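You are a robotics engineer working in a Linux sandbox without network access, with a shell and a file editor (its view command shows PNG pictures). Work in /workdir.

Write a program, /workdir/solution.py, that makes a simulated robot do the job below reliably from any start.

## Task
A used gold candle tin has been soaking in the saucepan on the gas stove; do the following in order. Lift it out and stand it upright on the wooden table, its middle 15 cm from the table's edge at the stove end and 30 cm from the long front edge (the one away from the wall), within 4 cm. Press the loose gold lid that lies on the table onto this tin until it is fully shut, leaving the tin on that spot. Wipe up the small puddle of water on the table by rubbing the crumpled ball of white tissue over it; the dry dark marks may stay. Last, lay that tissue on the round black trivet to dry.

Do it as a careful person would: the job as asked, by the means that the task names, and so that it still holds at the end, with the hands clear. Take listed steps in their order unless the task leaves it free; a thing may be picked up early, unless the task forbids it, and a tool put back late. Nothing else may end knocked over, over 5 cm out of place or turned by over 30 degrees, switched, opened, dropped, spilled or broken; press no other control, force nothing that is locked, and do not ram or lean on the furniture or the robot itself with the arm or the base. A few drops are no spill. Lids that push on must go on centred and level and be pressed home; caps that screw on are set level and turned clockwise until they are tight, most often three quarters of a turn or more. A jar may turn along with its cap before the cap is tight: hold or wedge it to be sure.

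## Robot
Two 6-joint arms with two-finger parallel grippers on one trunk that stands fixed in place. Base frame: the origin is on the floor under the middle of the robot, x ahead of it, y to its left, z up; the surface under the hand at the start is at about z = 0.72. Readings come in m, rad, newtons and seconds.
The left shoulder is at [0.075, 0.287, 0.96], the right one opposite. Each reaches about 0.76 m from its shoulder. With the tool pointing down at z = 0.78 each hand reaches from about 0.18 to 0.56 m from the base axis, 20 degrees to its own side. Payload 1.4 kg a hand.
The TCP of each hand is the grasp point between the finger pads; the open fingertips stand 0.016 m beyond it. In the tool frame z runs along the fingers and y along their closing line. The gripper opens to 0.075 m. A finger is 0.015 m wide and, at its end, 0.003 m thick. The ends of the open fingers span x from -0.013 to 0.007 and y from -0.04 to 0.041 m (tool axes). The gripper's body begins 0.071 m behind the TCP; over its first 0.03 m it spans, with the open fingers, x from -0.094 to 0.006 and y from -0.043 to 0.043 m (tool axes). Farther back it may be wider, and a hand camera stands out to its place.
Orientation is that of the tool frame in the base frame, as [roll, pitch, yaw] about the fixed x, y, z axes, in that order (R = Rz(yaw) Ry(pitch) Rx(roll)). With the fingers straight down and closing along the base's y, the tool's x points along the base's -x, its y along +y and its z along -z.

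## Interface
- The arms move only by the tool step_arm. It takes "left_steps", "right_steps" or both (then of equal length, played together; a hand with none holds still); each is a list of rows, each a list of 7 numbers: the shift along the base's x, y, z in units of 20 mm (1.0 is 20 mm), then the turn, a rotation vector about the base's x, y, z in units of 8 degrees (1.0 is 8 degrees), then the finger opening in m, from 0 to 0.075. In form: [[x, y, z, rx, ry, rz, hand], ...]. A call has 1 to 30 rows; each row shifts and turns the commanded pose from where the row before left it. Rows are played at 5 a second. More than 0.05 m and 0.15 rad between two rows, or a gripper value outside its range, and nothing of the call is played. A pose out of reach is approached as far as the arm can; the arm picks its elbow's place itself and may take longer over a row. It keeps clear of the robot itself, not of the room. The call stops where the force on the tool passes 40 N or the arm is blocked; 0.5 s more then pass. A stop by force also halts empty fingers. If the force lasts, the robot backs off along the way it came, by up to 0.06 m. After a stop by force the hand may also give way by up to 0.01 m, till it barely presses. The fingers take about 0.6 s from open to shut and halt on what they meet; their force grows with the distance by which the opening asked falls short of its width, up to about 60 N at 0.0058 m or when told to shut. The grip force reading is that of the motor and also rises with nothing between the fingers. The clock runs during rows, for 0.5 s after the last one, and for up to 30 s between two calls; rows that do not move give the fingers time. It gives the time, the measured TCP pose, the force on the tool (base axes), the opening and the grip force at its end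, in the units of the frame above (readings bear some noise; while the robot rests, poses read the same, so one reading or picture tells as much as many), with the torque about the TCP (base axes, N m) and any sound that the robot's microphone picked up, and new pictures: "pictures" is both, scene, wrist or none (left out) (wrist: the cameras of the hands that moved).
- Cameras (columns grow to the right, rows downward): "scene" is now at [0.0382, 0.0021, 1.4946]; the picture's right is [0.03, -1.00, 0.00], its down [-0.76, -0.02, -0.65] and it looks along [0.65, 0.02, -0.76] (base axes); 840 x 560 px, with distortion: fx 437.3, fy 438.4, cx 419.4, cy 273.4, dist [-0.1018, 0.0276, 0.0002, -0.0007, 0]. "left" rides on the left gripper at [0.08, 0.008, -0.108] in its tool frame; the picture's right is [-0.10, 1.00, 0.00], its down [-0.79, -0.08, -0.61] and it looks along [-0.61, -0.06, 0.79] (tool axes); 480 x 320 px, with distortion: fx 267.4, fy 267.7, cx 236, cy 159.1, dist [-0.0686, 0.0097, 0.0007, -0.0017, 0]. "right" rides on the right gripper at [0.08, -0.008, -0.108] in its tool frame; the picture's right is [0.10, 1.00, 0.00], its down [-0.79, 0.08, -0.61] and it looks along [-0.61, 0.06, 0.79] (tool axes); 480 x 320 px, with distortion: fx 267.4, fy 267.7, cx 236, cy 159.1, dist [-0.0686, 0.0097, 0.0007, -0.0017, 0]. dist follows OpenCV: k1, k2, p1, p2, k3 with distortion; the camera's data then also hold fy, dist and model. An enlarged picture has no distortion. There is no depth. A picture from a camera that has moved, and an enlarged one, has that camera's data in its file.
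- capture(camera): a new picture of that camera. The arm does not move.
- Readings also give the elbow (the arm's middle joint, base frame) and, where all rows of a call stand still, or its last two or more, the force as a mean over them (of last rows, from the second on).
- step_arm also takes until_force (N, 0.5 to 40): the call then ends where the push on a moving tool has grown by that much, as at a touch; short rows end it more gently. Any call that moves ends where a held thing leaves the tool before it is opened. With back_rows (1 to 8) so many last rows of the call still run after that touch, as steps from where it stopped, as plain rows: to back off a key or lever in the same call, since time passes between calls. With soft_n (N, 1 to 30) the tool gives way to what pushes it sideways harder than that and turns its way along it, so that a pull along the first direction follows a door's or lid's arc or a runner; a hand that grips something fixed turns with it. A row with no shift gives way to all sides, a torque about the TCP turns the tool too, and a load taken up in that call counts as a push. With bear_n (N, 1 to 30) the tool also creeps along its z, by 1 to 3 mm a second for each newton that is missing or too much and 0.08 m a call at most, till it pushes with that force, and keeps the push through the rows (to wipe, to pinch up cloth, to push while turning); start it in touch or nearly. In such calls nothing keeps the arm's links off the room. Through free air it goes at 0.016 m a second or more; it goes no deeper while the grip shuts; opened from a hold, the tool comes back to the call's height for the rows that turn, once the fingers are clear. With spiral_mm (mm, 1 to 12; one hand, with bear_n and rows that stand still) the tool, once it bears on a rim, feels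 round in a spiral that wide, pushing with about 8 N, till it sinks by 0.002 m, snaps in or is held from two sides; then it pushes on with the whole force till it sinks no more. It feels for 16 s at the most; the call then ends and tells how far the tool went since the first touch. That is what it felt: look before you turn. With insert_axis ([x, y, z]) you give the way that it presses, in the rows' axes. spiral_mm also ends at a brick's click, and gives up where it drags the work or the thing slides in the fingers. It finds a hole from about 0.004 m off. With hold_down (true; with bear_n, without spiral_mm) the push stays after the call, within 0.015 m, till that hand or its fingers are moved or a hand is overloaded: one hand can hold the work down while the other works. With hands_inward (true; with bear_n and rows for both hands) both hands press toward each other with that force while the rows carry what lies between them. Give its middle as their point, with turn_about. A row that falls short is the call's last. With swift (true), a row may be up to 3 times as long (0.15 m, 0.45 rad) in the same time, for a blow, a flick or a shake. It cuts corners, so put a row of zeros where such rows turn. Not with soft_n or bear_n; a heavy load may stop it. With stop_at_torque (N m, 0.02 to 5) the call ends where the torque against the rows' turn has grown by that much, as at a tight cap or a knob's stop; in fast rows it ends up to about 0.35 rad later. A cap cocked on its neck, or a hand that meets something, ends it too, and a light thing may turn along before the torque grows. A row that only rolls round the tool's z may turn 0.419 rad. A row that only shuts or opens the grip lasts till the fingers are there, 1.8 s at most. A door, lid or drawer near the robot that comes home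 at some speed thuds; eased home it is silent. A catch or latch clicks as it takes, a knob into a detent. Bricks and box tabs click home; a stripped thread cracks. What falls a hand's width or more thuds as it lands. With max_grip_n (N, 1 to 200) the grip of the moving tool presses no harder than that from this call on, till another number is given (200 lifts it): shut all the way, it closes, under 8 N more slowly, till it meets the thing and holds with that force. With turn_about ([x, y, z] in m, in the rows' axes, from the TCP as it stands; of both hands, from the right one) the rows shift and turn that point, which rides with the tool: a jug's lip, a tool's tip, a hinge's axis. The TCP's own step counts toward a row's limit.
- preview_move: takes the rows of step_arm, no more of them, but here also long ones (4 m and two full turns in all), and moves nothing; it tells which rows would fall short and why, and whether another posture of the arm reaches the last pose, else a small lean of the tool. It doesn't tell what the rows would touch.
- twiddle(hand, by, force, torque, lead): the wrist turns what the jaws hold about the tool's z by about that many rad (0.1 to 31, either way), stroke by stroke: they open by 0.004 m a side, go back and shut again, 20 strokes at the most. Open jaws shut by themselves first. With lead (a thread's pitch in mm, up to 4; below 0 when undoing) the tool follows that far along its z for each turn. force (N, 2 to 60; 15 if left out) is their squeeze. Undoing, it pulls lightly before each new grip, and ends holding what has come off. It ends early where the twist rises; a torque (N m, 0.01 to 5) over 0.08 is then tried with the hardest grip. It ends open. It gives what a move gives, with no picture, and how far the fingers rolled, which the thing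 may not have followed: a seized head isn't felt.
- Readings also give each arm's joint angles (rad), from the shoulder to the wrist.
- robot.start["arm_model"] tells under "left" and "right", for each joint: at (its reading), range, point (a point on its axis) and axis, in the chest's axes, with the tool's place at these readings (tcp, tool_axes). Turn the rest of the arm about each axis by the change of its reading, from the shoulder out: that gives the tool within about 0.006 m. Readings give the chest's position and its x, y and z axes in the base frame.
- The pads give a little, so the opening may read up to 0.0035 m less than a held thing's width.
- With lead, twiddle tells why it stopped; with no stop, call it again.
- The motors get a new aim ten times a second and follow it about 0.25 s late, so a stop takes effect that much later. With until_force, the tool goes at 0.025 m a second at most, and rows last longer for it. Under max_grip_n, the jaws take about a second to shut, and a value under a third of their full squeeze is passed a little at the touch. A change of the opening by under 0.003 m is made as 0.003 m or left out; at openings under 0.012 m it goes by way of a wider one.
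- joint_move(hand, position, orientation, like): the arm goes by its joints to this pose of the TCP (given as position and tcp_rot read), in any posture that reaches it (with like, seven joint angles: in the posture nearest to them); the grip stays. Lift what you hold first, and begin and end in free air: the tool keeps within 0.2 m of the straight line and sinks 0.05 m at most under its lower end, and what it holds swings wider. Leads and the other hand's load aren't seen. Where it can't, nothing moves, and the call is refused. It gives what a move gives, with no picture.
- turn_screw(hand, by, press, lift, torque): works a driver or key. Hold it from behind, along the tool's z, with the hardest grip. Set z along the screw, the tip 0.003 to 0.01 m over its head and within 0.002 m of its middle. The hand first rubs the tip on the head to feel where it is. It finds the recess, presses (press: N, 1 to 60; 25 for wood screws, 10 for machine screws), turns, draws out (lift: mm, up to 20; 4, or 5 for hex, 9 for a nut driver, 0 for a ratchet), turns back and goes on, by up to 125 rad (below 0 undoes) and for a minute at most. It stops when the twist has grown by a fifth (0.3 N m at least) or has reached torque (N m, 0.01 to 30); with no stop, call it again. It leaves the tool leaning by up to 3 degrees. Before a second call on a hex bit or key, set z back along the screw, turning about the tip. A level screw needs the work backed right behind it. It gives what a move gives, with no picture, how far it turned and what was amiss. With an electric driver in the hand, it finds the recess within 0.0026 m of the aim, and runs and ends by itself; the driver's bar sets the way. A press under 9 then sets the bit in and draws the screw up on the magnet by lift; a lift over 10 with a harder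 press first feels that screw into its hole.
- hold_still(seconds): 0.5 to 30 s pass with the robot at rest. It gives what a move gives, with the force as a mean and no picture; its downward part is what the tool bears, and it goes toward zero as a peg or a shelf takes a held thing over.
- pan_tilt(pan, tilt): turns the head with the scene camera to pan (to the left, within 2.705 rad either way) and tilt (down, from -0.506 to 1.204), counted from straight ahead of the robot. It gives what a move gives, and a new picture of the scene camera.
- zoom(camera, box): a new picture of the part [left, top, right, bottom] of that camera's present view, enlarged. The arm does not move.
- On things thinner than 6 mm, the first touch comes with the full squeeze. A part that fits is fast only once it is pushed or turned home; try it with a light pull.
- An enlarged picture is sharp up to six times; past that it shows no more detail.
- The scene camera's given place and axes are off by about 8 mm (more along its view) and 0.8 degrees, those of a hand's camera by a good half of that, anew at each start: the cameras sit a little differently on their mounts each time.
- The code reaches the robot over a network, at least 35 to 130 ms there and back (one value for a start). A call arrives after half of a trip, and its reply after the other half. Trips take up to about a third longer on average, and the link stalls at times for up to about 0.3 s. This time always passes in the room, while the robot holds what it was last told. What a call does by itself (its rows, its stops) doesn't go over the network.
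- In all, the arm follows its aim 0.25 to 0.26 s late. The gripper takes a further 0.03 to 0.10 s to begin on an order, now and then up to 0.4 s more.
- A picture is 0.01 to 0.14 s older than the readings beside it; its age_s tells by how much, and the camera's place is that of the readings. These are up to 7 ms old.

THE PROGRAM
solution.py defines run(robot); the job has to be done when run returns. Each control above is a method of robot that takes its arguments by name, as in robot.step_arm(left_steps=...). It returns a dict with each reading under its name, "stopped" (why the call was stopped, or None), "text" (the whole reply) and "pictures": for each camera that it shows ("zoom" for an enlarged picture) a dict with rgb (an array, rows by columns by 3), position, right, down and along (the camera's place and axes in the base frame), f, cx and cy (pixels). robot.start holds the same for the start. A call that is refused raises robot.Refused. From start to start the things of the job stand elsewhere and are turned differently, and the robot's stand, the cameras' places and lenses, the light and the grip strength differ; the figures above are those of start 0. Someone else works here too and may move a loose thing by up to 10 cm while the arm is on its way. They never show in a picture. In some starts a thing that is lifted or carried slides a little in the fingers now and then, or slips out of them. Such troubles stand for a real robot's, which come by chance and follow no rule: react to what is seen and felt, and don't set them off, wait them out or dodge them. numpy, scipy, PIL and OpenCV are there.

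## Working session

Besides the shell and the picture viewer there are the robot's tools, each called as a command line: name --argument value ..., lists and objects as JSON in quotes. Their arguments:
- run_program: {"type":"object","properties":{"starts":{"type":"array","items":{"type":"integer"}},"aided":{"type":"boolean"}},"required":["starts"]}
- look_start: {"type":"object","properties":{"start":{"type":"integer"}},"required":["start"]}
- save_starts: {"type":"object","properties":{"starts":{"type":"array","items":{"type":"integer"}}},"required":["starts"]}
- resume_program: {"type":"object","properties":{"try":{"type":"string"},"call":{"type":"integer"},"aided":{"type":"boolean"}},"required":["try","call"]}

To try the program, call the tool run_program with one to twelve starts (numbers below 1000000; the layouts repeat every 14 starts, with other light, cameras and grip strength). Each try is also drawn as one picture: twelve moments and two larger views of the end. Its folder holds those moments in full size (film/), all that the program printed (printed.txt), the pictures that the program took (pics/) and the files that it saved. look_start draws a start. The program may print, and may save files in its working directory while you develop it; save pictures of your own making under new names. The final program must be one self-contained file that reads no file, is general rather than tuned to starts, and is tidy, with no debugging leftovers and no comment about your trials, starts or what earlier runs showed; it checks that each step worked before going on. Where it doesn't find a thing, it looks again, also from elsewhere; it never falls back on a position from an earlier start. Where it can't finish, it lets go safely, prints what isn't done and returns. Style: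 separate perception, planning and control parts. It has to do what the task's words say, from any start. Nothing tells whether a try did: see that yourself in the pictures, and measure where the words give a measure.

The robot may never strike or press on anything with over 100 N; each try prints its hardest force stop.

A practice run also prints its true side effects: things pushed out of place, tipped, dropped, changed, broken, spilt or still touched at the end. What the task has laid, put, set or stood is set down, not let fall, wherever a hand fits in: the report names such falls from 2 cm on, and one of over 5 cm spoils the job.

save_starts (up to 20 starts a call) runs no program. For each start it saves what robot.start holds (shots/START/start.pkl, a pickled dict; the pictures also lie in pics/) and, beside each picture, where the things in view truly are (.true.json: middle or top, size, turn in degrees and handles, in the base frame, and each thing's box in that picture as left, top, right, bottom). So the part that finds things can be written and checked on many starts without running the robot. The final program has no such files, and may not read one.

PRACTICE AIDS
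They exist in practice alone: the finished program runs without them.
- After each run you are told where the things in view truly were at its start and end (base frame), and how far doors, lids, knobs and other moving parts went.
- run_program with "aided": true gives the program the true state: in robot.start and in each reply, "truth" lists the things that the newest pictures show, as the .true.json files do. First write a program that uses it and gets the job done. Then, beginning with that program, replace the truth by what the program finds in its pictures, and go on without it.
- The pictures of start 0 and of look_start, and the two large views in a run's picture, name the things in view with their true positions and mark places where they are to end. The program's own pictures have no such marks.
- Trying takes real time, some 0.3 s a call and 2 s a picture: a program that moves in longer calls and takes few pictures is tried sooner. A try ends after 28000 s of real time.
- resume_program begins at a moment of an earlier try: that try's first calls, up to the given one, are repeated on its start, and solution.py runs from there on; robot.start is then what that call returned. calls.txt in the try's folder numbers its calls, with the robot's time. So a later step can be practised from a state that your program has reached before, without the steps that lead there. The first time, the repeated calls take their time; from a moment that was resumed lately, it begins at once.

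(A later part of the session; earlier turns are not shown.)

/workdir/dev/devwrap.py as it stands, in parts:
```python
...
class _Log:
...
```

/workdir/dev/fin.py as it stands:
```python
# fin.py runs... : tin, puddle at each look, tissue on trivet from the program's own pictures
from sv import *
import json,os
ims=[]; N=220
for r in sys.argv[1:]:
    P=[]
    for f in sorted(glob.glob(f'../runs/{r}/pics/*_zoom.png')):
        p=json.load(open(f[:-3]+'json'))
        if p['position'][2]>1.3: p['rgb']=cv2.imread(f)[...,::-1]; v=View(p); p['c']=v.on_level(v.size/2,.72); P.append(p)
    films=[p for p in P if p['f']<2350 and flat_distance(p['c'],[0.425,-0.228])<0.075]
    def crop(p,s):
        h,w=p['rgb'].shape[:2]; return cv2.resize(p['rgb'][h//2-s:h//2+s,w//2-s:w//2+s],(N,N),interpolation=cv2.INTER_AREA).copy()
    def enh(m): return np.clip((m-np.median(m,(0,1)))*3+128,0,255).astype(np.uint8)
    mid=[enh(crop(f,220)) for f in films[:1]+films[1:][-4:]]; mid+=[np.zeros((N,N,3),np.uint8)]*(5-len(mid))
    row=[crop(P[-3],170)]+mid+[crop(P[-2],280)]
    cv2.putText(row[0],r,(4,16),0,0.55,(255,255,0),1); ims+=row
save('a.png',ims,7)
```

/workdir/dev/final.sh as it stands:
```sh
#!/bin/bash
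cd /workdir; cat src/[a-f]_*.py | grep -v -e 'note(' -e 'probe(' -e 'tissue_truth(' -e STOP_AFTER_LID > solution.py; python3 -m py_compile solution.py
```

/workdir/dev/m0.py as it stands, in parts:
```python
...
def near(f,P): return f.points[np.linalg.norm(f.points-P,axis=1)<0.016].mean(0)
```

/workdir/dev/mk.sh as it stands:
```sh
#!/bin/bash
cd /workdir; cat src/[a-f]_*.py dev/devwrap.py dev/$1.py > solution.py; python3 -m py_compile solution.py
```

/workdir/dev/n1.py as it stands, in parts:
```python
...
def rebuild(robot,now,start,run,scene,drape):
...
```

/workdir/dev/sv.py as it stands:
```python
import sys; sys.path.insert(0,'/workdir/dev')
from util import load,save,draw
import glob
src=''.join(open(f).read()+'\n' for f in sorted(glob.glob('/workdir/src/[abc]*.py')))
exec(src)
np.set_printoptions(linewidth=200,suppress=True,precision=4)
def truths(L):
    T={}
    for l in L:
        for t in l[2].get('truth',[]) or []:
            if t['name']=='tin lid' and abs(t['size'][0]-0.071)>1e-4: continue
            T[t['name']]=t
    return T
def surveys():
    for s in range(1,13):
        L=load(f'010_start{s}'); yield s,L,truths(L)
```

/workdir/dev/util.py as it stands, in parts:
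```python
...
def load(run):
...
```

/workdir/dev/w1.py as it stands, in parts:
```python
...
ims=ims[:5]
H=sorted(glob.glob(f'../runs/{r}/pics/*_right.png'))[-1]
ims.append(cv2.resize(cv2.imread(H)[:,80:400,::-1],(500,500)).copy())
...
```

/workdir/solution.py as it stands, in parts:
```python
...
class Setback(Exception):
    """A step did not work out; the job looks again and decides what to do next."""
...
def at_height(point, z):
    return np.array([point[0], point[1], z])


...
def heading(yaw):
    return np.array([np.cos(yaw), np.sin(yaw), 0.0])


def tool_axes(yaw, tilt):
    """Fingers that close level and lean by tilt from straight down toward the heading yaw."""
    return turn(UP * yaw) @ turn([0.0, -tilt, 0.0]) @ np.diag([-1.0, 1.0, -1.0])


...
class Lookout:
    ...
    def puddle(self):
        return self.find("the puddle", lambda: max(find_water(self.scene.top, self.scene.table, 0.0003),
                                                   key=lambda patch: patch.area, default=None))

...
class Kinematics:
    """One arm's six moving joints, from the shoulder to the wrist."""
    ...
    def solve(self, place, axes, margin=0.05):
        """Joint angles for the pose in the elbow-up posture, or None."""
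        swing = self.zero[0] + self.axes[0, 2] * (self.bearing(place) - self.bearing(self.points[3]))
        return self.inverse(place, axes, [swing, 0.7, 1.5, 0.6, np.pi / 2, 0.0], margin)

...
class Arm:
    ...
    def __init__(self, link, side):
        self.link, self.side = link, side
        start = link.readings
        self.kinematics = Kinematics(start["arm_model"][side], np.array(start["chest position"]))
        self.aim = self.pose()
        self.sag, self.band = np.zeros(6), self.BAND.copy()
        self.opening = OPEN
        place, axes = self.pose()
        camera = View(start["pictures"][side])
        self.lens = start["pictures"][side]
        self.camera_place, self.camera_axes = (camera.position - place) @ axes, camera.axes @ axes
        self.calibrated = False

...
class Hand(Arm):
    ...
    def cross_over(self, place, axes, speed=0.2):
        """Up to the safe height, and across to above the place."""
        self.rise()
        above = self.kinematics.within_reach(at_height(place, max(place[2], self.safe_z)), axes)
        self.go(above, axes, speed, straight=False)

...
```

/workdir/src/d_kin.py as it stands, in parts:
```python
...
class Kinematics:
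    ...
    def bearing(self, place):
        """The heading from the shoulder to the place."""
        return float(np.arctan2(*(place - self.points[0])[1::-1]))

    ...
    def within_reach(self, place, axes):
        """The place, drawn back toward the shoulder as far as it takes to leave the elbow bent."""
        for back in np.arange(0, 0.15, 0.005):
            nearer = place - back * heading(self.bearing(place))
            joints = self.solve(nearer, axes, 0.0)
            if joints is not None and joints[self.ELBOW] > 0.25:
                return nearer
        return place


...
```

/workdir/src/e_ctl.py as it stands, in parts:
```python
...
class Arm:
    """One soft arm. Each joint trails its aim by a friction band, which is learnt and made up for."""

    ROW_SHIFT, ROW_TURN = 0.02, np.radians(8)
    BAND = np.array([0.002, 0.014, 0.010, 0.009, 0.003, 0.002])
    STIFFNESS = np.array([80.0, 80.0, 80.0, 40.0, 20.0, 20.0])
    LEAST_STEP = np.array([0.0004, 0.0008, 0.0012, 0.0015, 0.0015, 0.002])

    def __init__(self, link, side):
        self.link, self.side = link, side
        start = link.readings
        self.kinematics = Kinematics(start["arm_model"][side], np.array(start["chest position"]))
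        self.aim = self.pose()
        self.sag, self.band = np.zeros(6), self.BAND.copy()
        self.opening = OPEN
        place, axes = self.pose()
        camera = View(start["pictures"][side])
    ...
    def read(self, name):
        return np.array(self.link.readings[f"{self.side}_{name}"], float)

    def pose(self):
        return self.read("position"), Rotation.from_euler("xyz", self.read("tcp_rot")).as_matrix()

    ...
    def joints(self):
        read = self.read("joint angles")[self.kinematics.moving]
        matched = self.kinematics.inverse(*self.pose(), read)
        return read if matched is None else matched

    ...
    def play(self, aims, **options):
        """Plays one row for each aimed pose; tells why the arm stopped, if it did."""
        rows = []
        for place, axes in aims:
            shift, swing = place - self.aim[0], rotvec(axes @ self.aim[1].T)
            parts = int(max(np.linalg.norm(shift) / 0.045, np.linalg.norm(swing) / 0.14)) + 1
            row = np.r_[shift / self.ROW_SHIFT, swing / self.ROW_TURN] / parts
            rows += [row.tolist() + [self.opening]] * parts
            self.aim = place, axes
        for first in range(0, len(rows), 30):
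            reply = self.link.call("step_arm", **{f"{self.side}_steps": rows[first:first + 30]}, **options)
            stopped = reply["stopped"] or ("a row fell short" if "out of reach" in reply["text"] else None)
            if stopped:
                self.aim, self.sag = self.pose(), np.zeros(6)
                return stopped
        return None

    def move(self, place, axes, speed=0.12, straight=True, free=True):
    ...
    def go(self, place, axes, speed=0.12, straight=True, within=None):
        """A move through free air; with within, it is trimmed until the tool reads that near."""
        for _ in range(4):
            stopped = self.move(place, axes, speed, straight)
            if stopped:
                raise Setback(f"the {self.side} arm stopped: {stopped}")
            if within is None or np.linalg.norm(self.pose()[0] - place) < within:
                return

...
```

```bash
cd /workdir/dev; python3 fin.py 071_start{116,117,118,124,125,127}; python3 - <<'E'
import glob,json
d='/workdir/runs/071_start127'
print(open(d+'/calls.txt').read().replace(' s step_arm','').replace('\n','; ')[:2600])
for f in sorted(glob.glob(d+'/pics/*.json'))[3:45]:
    p=json.load(open(f))
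    if p['position'][2]<1.3: print(f.split('/')[-1],[round(x,3) for x in p['position']],[round(x,2) for x in p['along']])
    elif 'scene' in f: print(f.split('/')[-1])
E
```

```text
1 2.9; 2 6.9; 3 8.1 s pan_tilt; 4 8.4 s zoom; 5 13.9; 6 15.7; 7 15.7 s zoom; 8 17.7; 9 19.9; 10 21.0; 11 21.1 s zoom; 12 23.1; 13 23.2 s zoom; 14 24.4; 15 24.4 s zoom; 16 27.2; 17 29.0; 18 31.1; 19 31.2 s zoom; 20 35.0; 21 35.9; 22 37.9; 23 37.9 s zoom; 24 38.9; 25 40.1; 26 41.0; 27 42.2; 28 43.3; 29 44.5; 30 45.6; 31 47.2; 32 47.9; 33 49.5; 34 51.4; 35 53.6; 36 58.9; 37 60.0 s pan_tilt; 38 60.3 s zoom; 39 61.5 s pan_tilt; 40 61.8 s zoom; 41 67.4; 42 68.6; 43 68.6 s zoom; 44 69.8; 45 72.1; 46 73.1; 47 73.1 s zoom; 48 74.3; 49 76.6; 50 78.2; 51 78.2 s zoom; 52 80.7; 53 80.7 s zoom; 54 81.7; 55 81.8 s zoom; 56 82.8; 57 82.8 s zoom; 58 83.9; 59 84.0 s zoom; 60 85.0; 61 85.0 s zoom; 62 87.2; 63 89.0; 64 91.2; 65 94.8; 66 97.0; 67 98.1; 68 99.0; 69 100.0; 70 101.1; 71 102.1; 72 103.2; 73 104.0; 74 105.5; 75 107.5; 76 108.6; 77 108.7 s zoom; 78 110.5; 79 110.5 s zoom; 80 111.5; 81 111.6 s zoom; 82 113.4; 83 115.1; 84 116.9; 85 116.9 s zoom; 86 118.9; 87 121.1; 88 122.0; 89 123.2; 90 123.2 s zoom; 91 124.5; 92 124.5 s zoom; 93 126.8; 94 128.4; 95 130.5; 96 133.5; 97 133.5 s zoom; 98 134.3; 99 135.9; 100 137.8; 101 137.8 s zoom; 102 143.7; 103 145.4; 104 146.6; 105 147.5; 106 148.7; 107 149.8; 108 150.5; 109 151.7; 110 152.8; 111 153.8; 112 155.7; 113 157.5; 114 158.4; 115 163.6; 116 164.6 s pan_tilt; 117 164.9 s zoom; 118 166.2 s pan_tilt; 119 166.4 s zoom; 120 167.5 s pan_tilt; 121 168.0 s zoom; 122 169.1 s pan_tilt; 123 175.1; 124 176.7; 125 176.7 s capture; 126 177.9; 127 177.9 s capture; 128 179.1; 129 180.2; 130 181.2; 131 182.3; 132 183.4; 133 184.6; 134 186.2; 135 187.7; 136 188.4; 137 194.2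; 138 196.1; 139 197.9; 140 200.1; 141 200.2 s zoom; 142 202.2; 143 203.7; 144 206.3; 145 207.4; 146 208.6; 147 209.7; 148 211.3; 149 212.0; 150 212.1 s capture; 151 218.7; 152 225.2; 153 231.7; 154 235.1; 155 241.7; 156 248.2; 157 254.8; 158 261.3; 159 267.9; 160 269.2; 161 275.8; 162 282.4; 163 288.9; 164 291.4; 165 293.6; 166 295.6; 167 295.6 s zoom; 168 296.4; 169 297.8; 170 299.9; 171 301.6; 172 302.8; 173 303.7; 174 304.7; 175 305.6; 176 306.6; 177 307.5; 178 308.7; 179 309.4; 180 311.2; 181 313.1; 182 314.9; 183 318.4; 184 319.5 s pan_tilt; 185 319.8 s zoom; 186 321.0 s pan_tilt; 187 321.4 s zoom; 188 322.4 s pan_tilt; 189 322.9 s zoom; 190 326.2; 191 327.4; 192 327.4 s capture; 193 328.6; 194 328.6 s capture; 195 330.2; 196 331.4; 197 332.3; 198 333.4; 199 334.4; 200 335.3; 201 336.3; 202 337.4; 203 338.2; 204 344.1; 205 346.1; 206 347.8; 207 349.8; 208 349.8 s zoom; 209 352.0; 210 353.6; 211 356.4; 212 356.4 s capture; 213 360.0 s hold_still; 214 366.6; 215 3
004_scene.json
009_zoom.json [0.274, 0.109, 0.895] [0.57, -0.62, -0.54]
014_zoom.json [0.268, 0.273, 0.935] [0.91, -0.08, -0.42]
016_zoom.json [0.302, 0.278, 0.896] [0.92, -0.06, -0.38]
018_zoom.json [0.301, 0.28, 0.88] [0.92, -0.06, -0.38]
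023_zoom.json [0.301, 0.281, 0.964] [0.92, -0.06, -0.39]
028_zoom.json [0.378, 0.03, 0.853] [0.66, -0.66, -0.37]
046_scene.json
048_scene.json
053_zoom.json [0.167, -0.241, 0.892] [0.68, 0.5, -0.54]
058_zoom.json [0.374, -0.256, 0.893] [0.82, 0.19, -0.53]
063_zoom.json [0.491, -0.16, 0.831] [0.63, 0.75, -0.21]
065_zoom.json [0.532, -0.112, 0.797] [0.61, 0.75, -0.25]
067_zoom.json [0.533, -0.11, 0.787] [0.61, 0.75, -0.25]
069_zoom.json [0.533, -0.112, 0.783] [0.61, 0.75, -0.25]
072_zoom.json [0.534, -0.113, 0.786] [0.61, 0.75, -0.25]
074_zoom.json [0.536, -0.113, 0.786] [0.61, 0.75, -0.24]
094_zoom.json [0.225, -0.196, 0.836] [0.74, 0.54, -0.41]
096_zoom.json [0.254, -0.175, 0.823] [0.72, 0.52, -0.46]
099_zoom.json [0.256, -0.177, 0.811] [0.71, 0.52, -0.47]
103_zoom.json [0.258, -0.175, 0.825] [0.72, 0.52, -0.46]
109_zoom.json [0.369, -0.119, 0.88] [0.75, 0.53, -0.41]
111_zoom.json [0.374, -0.127, 0.872] [0.73, 0.52, -0.45]
117_zoom.json [0.38, -0.122, 0.842] [0.73, 0.52, -0.45]
122_zoom.json [0.38, -0.121, 0.887] [0.72, 0.52, -0.45]
140_scene.json
142_scene.json
144_scene.json
146_scene.json
149_right.json [0.511, -0.188, 0.829] [0.93, 0.3, -0.21]
151_right.json [0.534, -0.175, 0.795] [0.93, 0.3, -0.22]
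177_right.json [0.332, -0.235, 0.824] [0.72, 0.25, -0.65]
218_scene.json
```

View /workdir/dev/a.png

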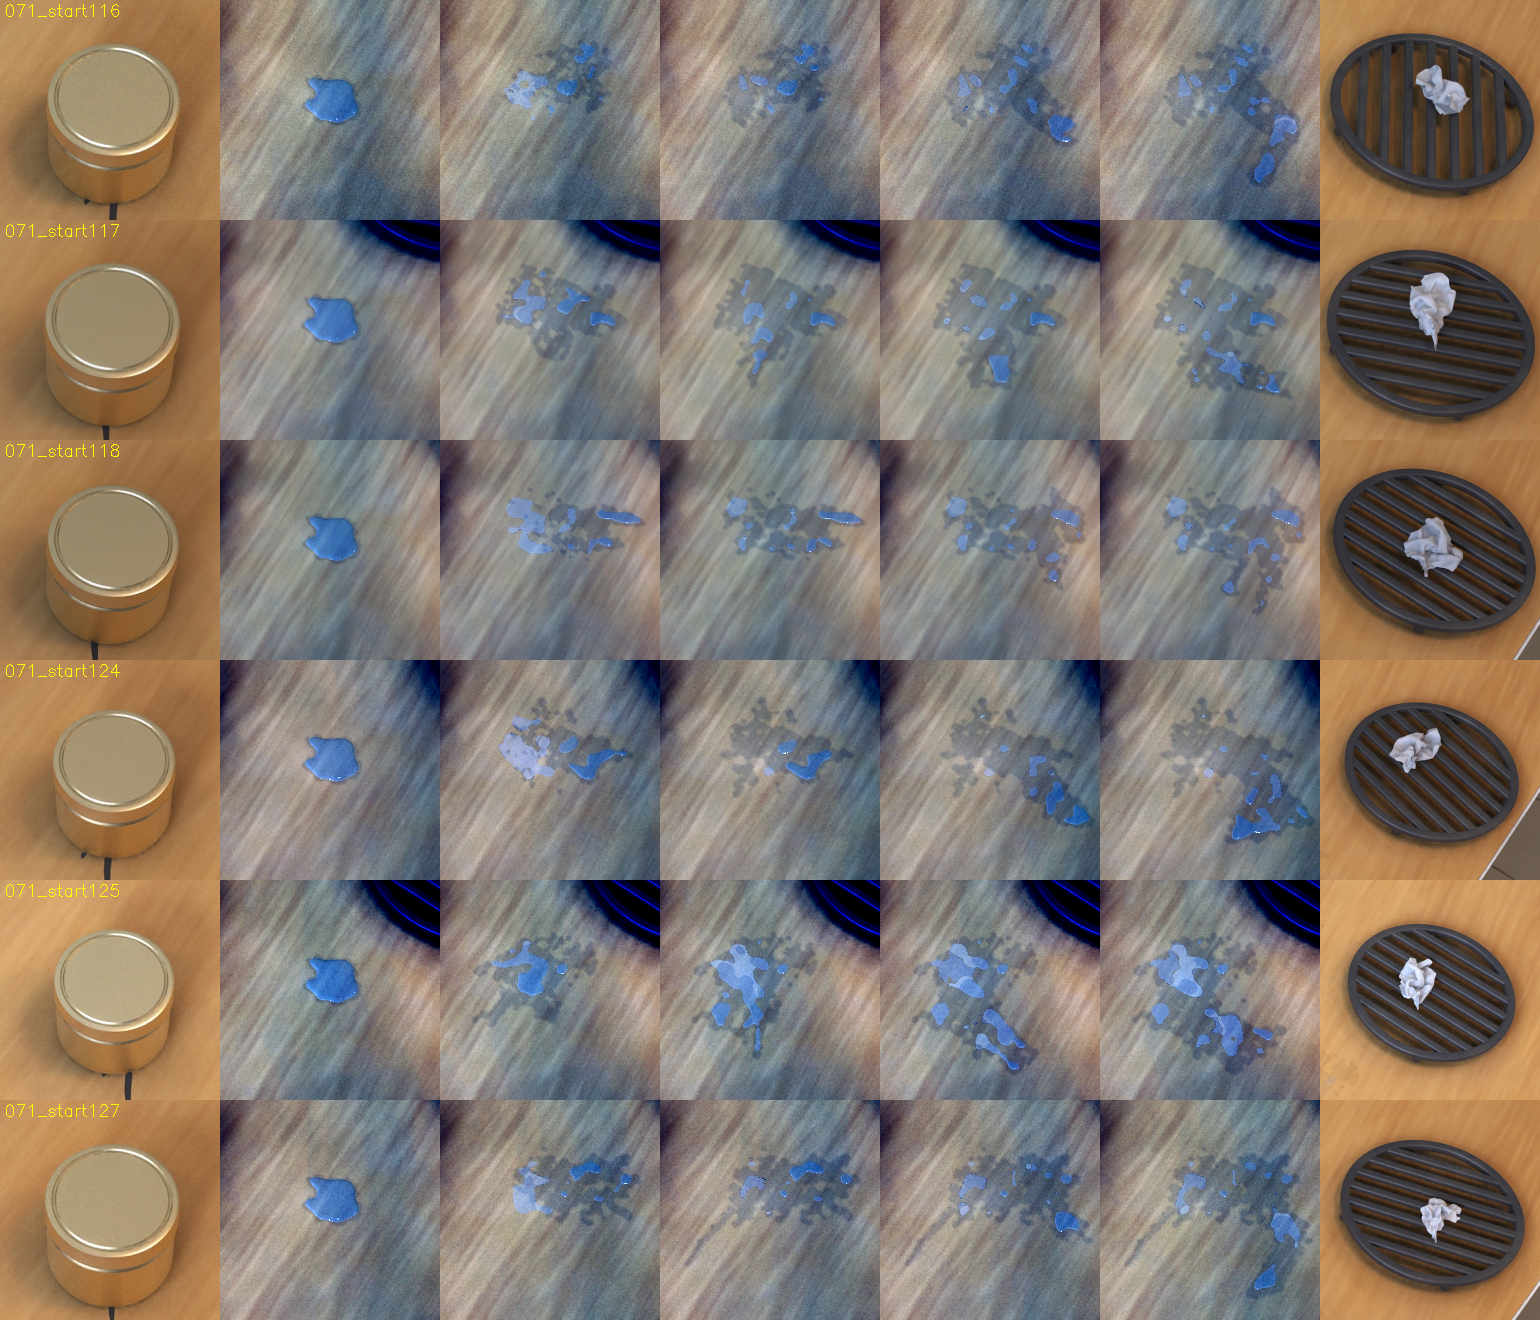

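```bash
cd /workdir; cat > dev/n5.py <<'E'
import sys,json,glob,cv2,pickle,re; sys.path.insert(0,'/workdir')
from solution import *
st=pickle.load(open('/workdir/shots/111/start.pkl','rb')); K=Kinematics(st['arm_model']['right'],np.array(st['chest position']))
ims=[]
for r in sys.argv[1:]:
    d='/workdir/runs/'+r; m=re.search(r'on (\d+) square',open(d+'/printed.txt').read()); F=[]
    for f in sorted(glob.glob(d+'/pics/*_right.png'))[1:]:
        p=json.load(open(f[:-3]+'json'))
        if p['along'][2]<-0.55 and p['position'][2]<0.85: F.append(f)
    im=cv2.resize(cv2.imread(F[0])[50:230,130:370],(300,225),interpolation=cv2.INTER_CUBIC); cv2.putText(im,f"{r[9:]} L{int(r[9:])%14} {m and m[1]}cm2",(4,16),0,0.55,(0,255,255),2); ims.append(im)
while len(ims)%5: ims.append(np.zeros_like(ims[0]))
cv2.imwrite('/workdir/dev/b.png',np.vstack([np.hstack(ims[i:i+5]) for i in range(0,len(ims),5)]))
ax=tool_axes(0.27,np.radians(12))
for x in np.arange(0.52,0.6,0.005):
    q=K.solve(np.array([x,-0.34,0.845]),ax,0.0); print(round(x,3),None if q is None else q[2].round(2),end='; ')
E
python3 dev/n5.py 052_start10{0,1} 054_start1{02,03,10,13} 057_start69 059_start10{4,5,6,7,8,9} 065_start11{1,2,4,5} 071_start{116,117,118,124,125,127}; sed -n 540,580p solution.py
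```

```text
0.52 1.23; 0.525 1.19; 0.53 1.15; 0.535 1.11; 0.54 1.06; 0.545 1.02; 0.55 0.96; 0.555 0.91; 0.56 0.85; 0.565 0.79; 0.57 0.71; 0.575 0.62; 0.58 0.51; 0.585 None; 0.59 None; 0.595 None; 
def papery(tint):
    """Where the tint is that of the tissue: white when dry, light grey when wet."""
    return (tint[..., 1] > 0.55) & (tint[..., 2] > -0.3)


def paper_patches(top, greatest_area):
    return top.patches(ndimage.binary_opening(papery(top.tint) & top.seen), 0.0002, greatest_area)


def find_tissue(top, table, trivet, near):
    """Of the small white patches that lie by themselves or on the trivet, the one nearest to a place."""
    def cost(patch):
        on_trivet = trivet is not None and flat_distance(patch.centre, trivet.centre) < TRIVET_RADIUS + 0.03
        return flat_distance(patch.centre, near) + (0.0 if on_trivet else 0.5 * (1 - patch.alone))

    balls = [patch for patch in paper_patches(top, 0.007)
             if table.holds(patch.centre, 0.01) and flat_distance(patch.centre, table.spot) < 0.55
             and all(0.012 < patch.width(heading(a)) < 0.13 for a in np.arange(4) * np.pi / 4)]
    return min((patch for patch in balls if cost(patch) < 0.55), key=cost, default=None)


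def tissue_ahead(view, expected):
    """The middle of the tissue as a low camera sees it near the expected place, or None."""
    balls = paper_patches(TopView(view, expected, 0.08, 0.001), 0.02)
    if not balls:
        return None
    rays = min(balls, key=lambda patch: flat_distance(patch.centre, expected) / patch.area).points - view.position
    sight = np.sum(rays / np.linalg.norm(rays, axis=1, keepdims=True) ** 4, 0)
    return view.position + sight * (expected[2] - view.position[2]) / sight[2]


def tissue_aside(view, fingertips, yaw):
    """How far to the left the tissue lies that trails on the table ahead of the fingertips."""
    patches = paper_patches(TopView(view, fingertips + 0.03 * heading(yaw), 0.065, 0.001), 0.02)
    points = np.vstack([fingertips] + [patch.points for patch in patches])
    aside = (points - fingertips) @ heading(yaw + np.pi / 2)
    return float(np.clip(0.4 * (aside.min() + aside.max()), -0.02, 0.02))


def find_water(top, table, least_area):
```

View /workdir/dev/b.png

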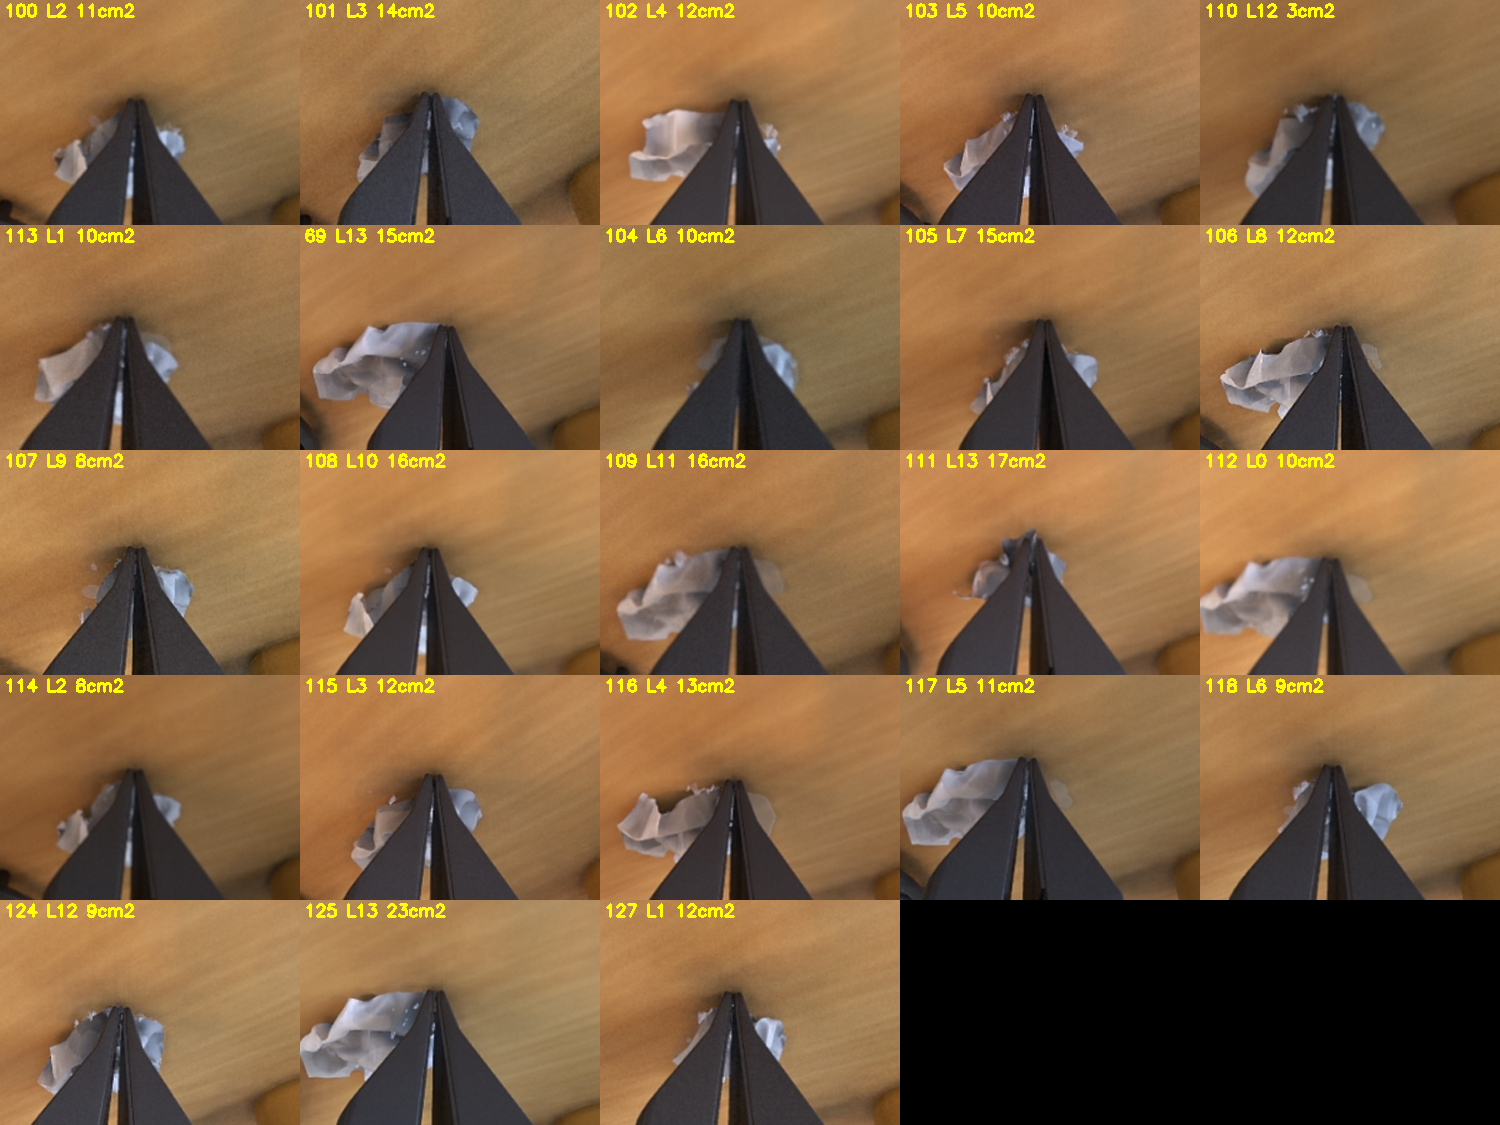

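```bash
cd /workdir; python3 - <<'E'
def sub(f,a,b):
    s=open(f).read(); assert s.count(a)==1,(f,a,s.count(a)); open(f,'w').write(s.replace(a,b))
sub('src/d_kin.py','joints[self.ELBOW] > 0.25:','joints[self.ELBOW] > 0.55:')
sub('src/e_ctl.py','''("a row fell short" if''','''(self.FELL_SHORT if''')
sub('src/e_ctl.py','''    LEAST_STEP = np.array([0.0004, 0.0008, 0.0012, 0.0015, 0.0015, 0.002])
''','''    LEAST_STEP = np.array([0.0004, 0.0008, 0.0012, 0.0015, 0.0015, 0.002])
    FELL_SHORT = "a row fell short"
''')
sub('src/e_ctl.py','''            if stopped:
                raise Setback(f"the {self.side} arm stopped: {stopped}")
            if within is None or np.linalg.norm(self.pose()[0] - place) < within:
                return
''','''            there = within is None or np.linalg.norm(self.pose()[0] - place) < within
            if stopped != self.FELL_SHORT and (stopped or there):
                break
        if stopped:
            raise Setback(f"the {self.side} arm stopped: {stopped}")
''')
sub('src/e_ctl.py','''"""A move through free air; with within, it is trimmed until the tool reads that near."""''','''"""A move through free air, begun anew if it falls short or, with within, until the tool reads that near."""''')
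E
dev/final.sh; diff dev/final_v2.py.txt solution.py; cp solution.py dev/final_v3.py.txt; cd dev; cat > n6.py <<'E'
exec(open('/workdir/dev/n1.py').read())
def run(robot):
    now=robot.start; print([l for l in now['text'].split('\n') if 'reach' in l],now['right_position'],now['right_joint angles'])
    job=rebuild(_Log(robot),now,127,'071_start127','146_scene','177_right'); hand,W=job.right,job.puddle.centre
    yaw=hand.kinematics.bearing(W); ax=tool_axes(yaw,job.RUBBING_TILT)
    for k in range(3):
        hand.cross_over(W,ax); print(_b.n,hand.pose()[0]-at_height(W,hand.safe_z))
        hand.cross_over(W+0.2*heading(yaw-1.1),ax); print(_b.n,hand.pose()[0],hand.joints()[2],'reach' in job.link.readings['text'])
E
./mk.sh n6
```

```text
763c763
<             if joints is not None and joints[self.ELBOW] > 0.25:
---
>             if joints is not None and joints[self.ELBOW] > 0.55:
955a956
>     FELL_SHORT = "a row fell short"
998c999
<             stopped = reply["stopped"] or ("a row fell short" if "out of reach" in reply["text"] else None)
---
>             stopped = reply["stopped"] or (self.FELL_SHORT if "out of reach" in reply["text"] else None)
1061c1062
<         """A move through free air; with within, it is trimmed until the tool reads that near."""
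---
>         """A move through free air, begun anew if it falls short or, with within, until the tool reads that near."""
1064,1067c1065,1069
<             if stopped:
<                 raise Setback(f"the {self.side} arm stopped: {stopped}")
<             if within is None or np.linalg.norm(self.pose()[0] - place) < within:
<                 return
---
>             there = within is None or np.linalg.norm(self.pose()[0] - place) < within
>             if stopped != self.FELL_SHORT and (stopped or there):
>                 break
>         if stopped:
>             raise Setback(f"the {self.side} arm stopped: {stopped}")
```

save_starts --starts '[127]'

```text
shots/127: start.pkl, pics/000_scene.true.json, pics/000_right.true.json, pics/000_left.true.json
```

resume_program --try "071_start127" --call 168 --aided true

```text
start 127: the program ran to its end; ended at 309 s after 6 calls; force stops 0; side effects: tissue wad is still touched; picture: runs/073_start127/film.png
truly, at the start (base frame, m): used tin middle [0.424, 0.269, 0.775], turned -45.0 degrees; table middle top [0.636, -0.141, 0.72], turned -45.0 degrees; crumpled tissue middle [0.694, -0.121, 0.729], its own corners [[0.648, -0.115, 0.726], [0.698, -0.155, 0.72], [0.734, -0.123, 0.72], [0.691, -0.089, 0.721]], 61% lying open; trivet top [0.574, -0.397, 0.738], turned -117.0 degrees; saucepan middle [0.467, 0.212, 0.785], turned -57.0 degrees; gas knob middle [0.308, 0.248, 0.644], turned to -0.0 degrees (shut 0.0, open -120.0); pen cap middle [0.659, 0.233, 0.724], turned -108.0 degrees; tin lid middle [0.615, -0.007, 0.726], turned -45.0 degrees; tin lid middle [0.712, 0.261, 0.769], turned -47.0 degrees; bottle cap middle [0.727, 0.193, 0.772], turned -37.0 degrees; fineliner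 pen middle [0.695, 0.223, 0.724], turned -108.0 degrees; candle tin middle [0.712, 0.261, 0.747], turned -47.0 degrees; oil bottle middle [0.727, 0.193, 0.749], turned -37.0 degrees; tin lid middle [0.74, 0.139, 0.769], turned -51.0 degrees; bottle cap middle [0.748, 0.361, 0.907], turned -45.0 degrees; bottle cap middle [0.752, 0.2, 0.772], turned 75.0 degrees
truly, at the end (base frame, m): used tin middle [0.474, -0.049, 0.747], turned -91.0 degrees; table middle top [0.636, -0.141, 0.72], turned -45.0 degrees; crumpled tissue middle [0.589, -0.343, 0.797], its own corners [[0.584, -0.347, 0.839], [0.569, -0.356, 0.787], [0.595, -0.337, 0.755], [0.597, -0.312, 0.807]], 16% lying open; trivet top [0.574, -0.397, 0.738], turned -117.0 degrees; trivet middle [0.574, -0.397, 0.729], turned -117.0 degrees; tin lid middle [0.474, -0.049, 0.77], turned -60.0 degrees; saucepan middle [0.467, 0.212, 0.785], turned -57.0 degrees; lighter middle [0.725, -0.027, 0.726], turned -15.0 degrees; paper tissue middle [0.956, -0.299, 0.72], its own corners [[0.896, -0.339, 0.72], [0.993, -0.361, 0.72], [1.016, -0.258, 0.72], [0.919, -0.236, 0.72]], 100% lying open; probe thermometer middle [0.882, -0.668, 0.728], turned -44.0 degrees; gas knob middle [0.308, 0.248, 0.644], turned to -0.0 degrees (shut 0.0, open -120.0); notebook cover middle [0.974, -0.354, 0.726], turned to -0.0 degrees (shut 0.0, open 178.0); notebook middle [0.974, -0.354, 0.723], turned -30.0 degrees; wooden stick middle [0.871, -0.045, 0.765], turned -63.0 degrees; kitchen scale middle [0.905, -0.101, 0.741], turned -38.0 degrees; plastic bowl middle [0.815, 0.002, 0.742], turned -45.0 degrees
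truly, parts that move: gas knob turns from 0 (shut) to -120 (open) degrees: -0 at the start, -0 to -0 on the way, -0 at the end; notebook cover turns from 0 (shut) to 178 (open) degrees: -0 at the start, -0 to -0 on the way, -0 at the end
["right hand out of reach, approached as far as the arm can: row 1 (row 1: the arm can't take that pose from this posture; short by 0.012 m and 0.017 rad)"] [0.5855, -0.3502, 0.852] [-0.089, 1.276, 0.0, 0.297, 1.356, 1.504, -0.342]
1 [-0.0009 -0.0009 -0.0023]
2 [ 0.5694 -0.353   0.8429] 0.6618046013246477 False
3 [-0.0004 -0.0001 -0.0024]
4 [ 0.5697 -0.3496  0.8432] 0.6534193433957639 False
5 [ 0.0006 -0.0014  0.0013]
6 [ 0.5733 -0.3516  0.8454] 0.6316020796241412 False
```

```bash
cd /workdir; dev/final.sh; cmp solution.py dev/final_v3.py.txt && md5sum solution.py; awk 'length>120' solution.py | wc -l; grep -n -e 'note(' -e 'open(' -e truth -e pickle -e '_Log' solution.py; tail -3 solution.py
```

```text
29df4c3957bd4f51493d1d0172128715  solution.py
0

def run(robot):
    Job(robot).run()
```

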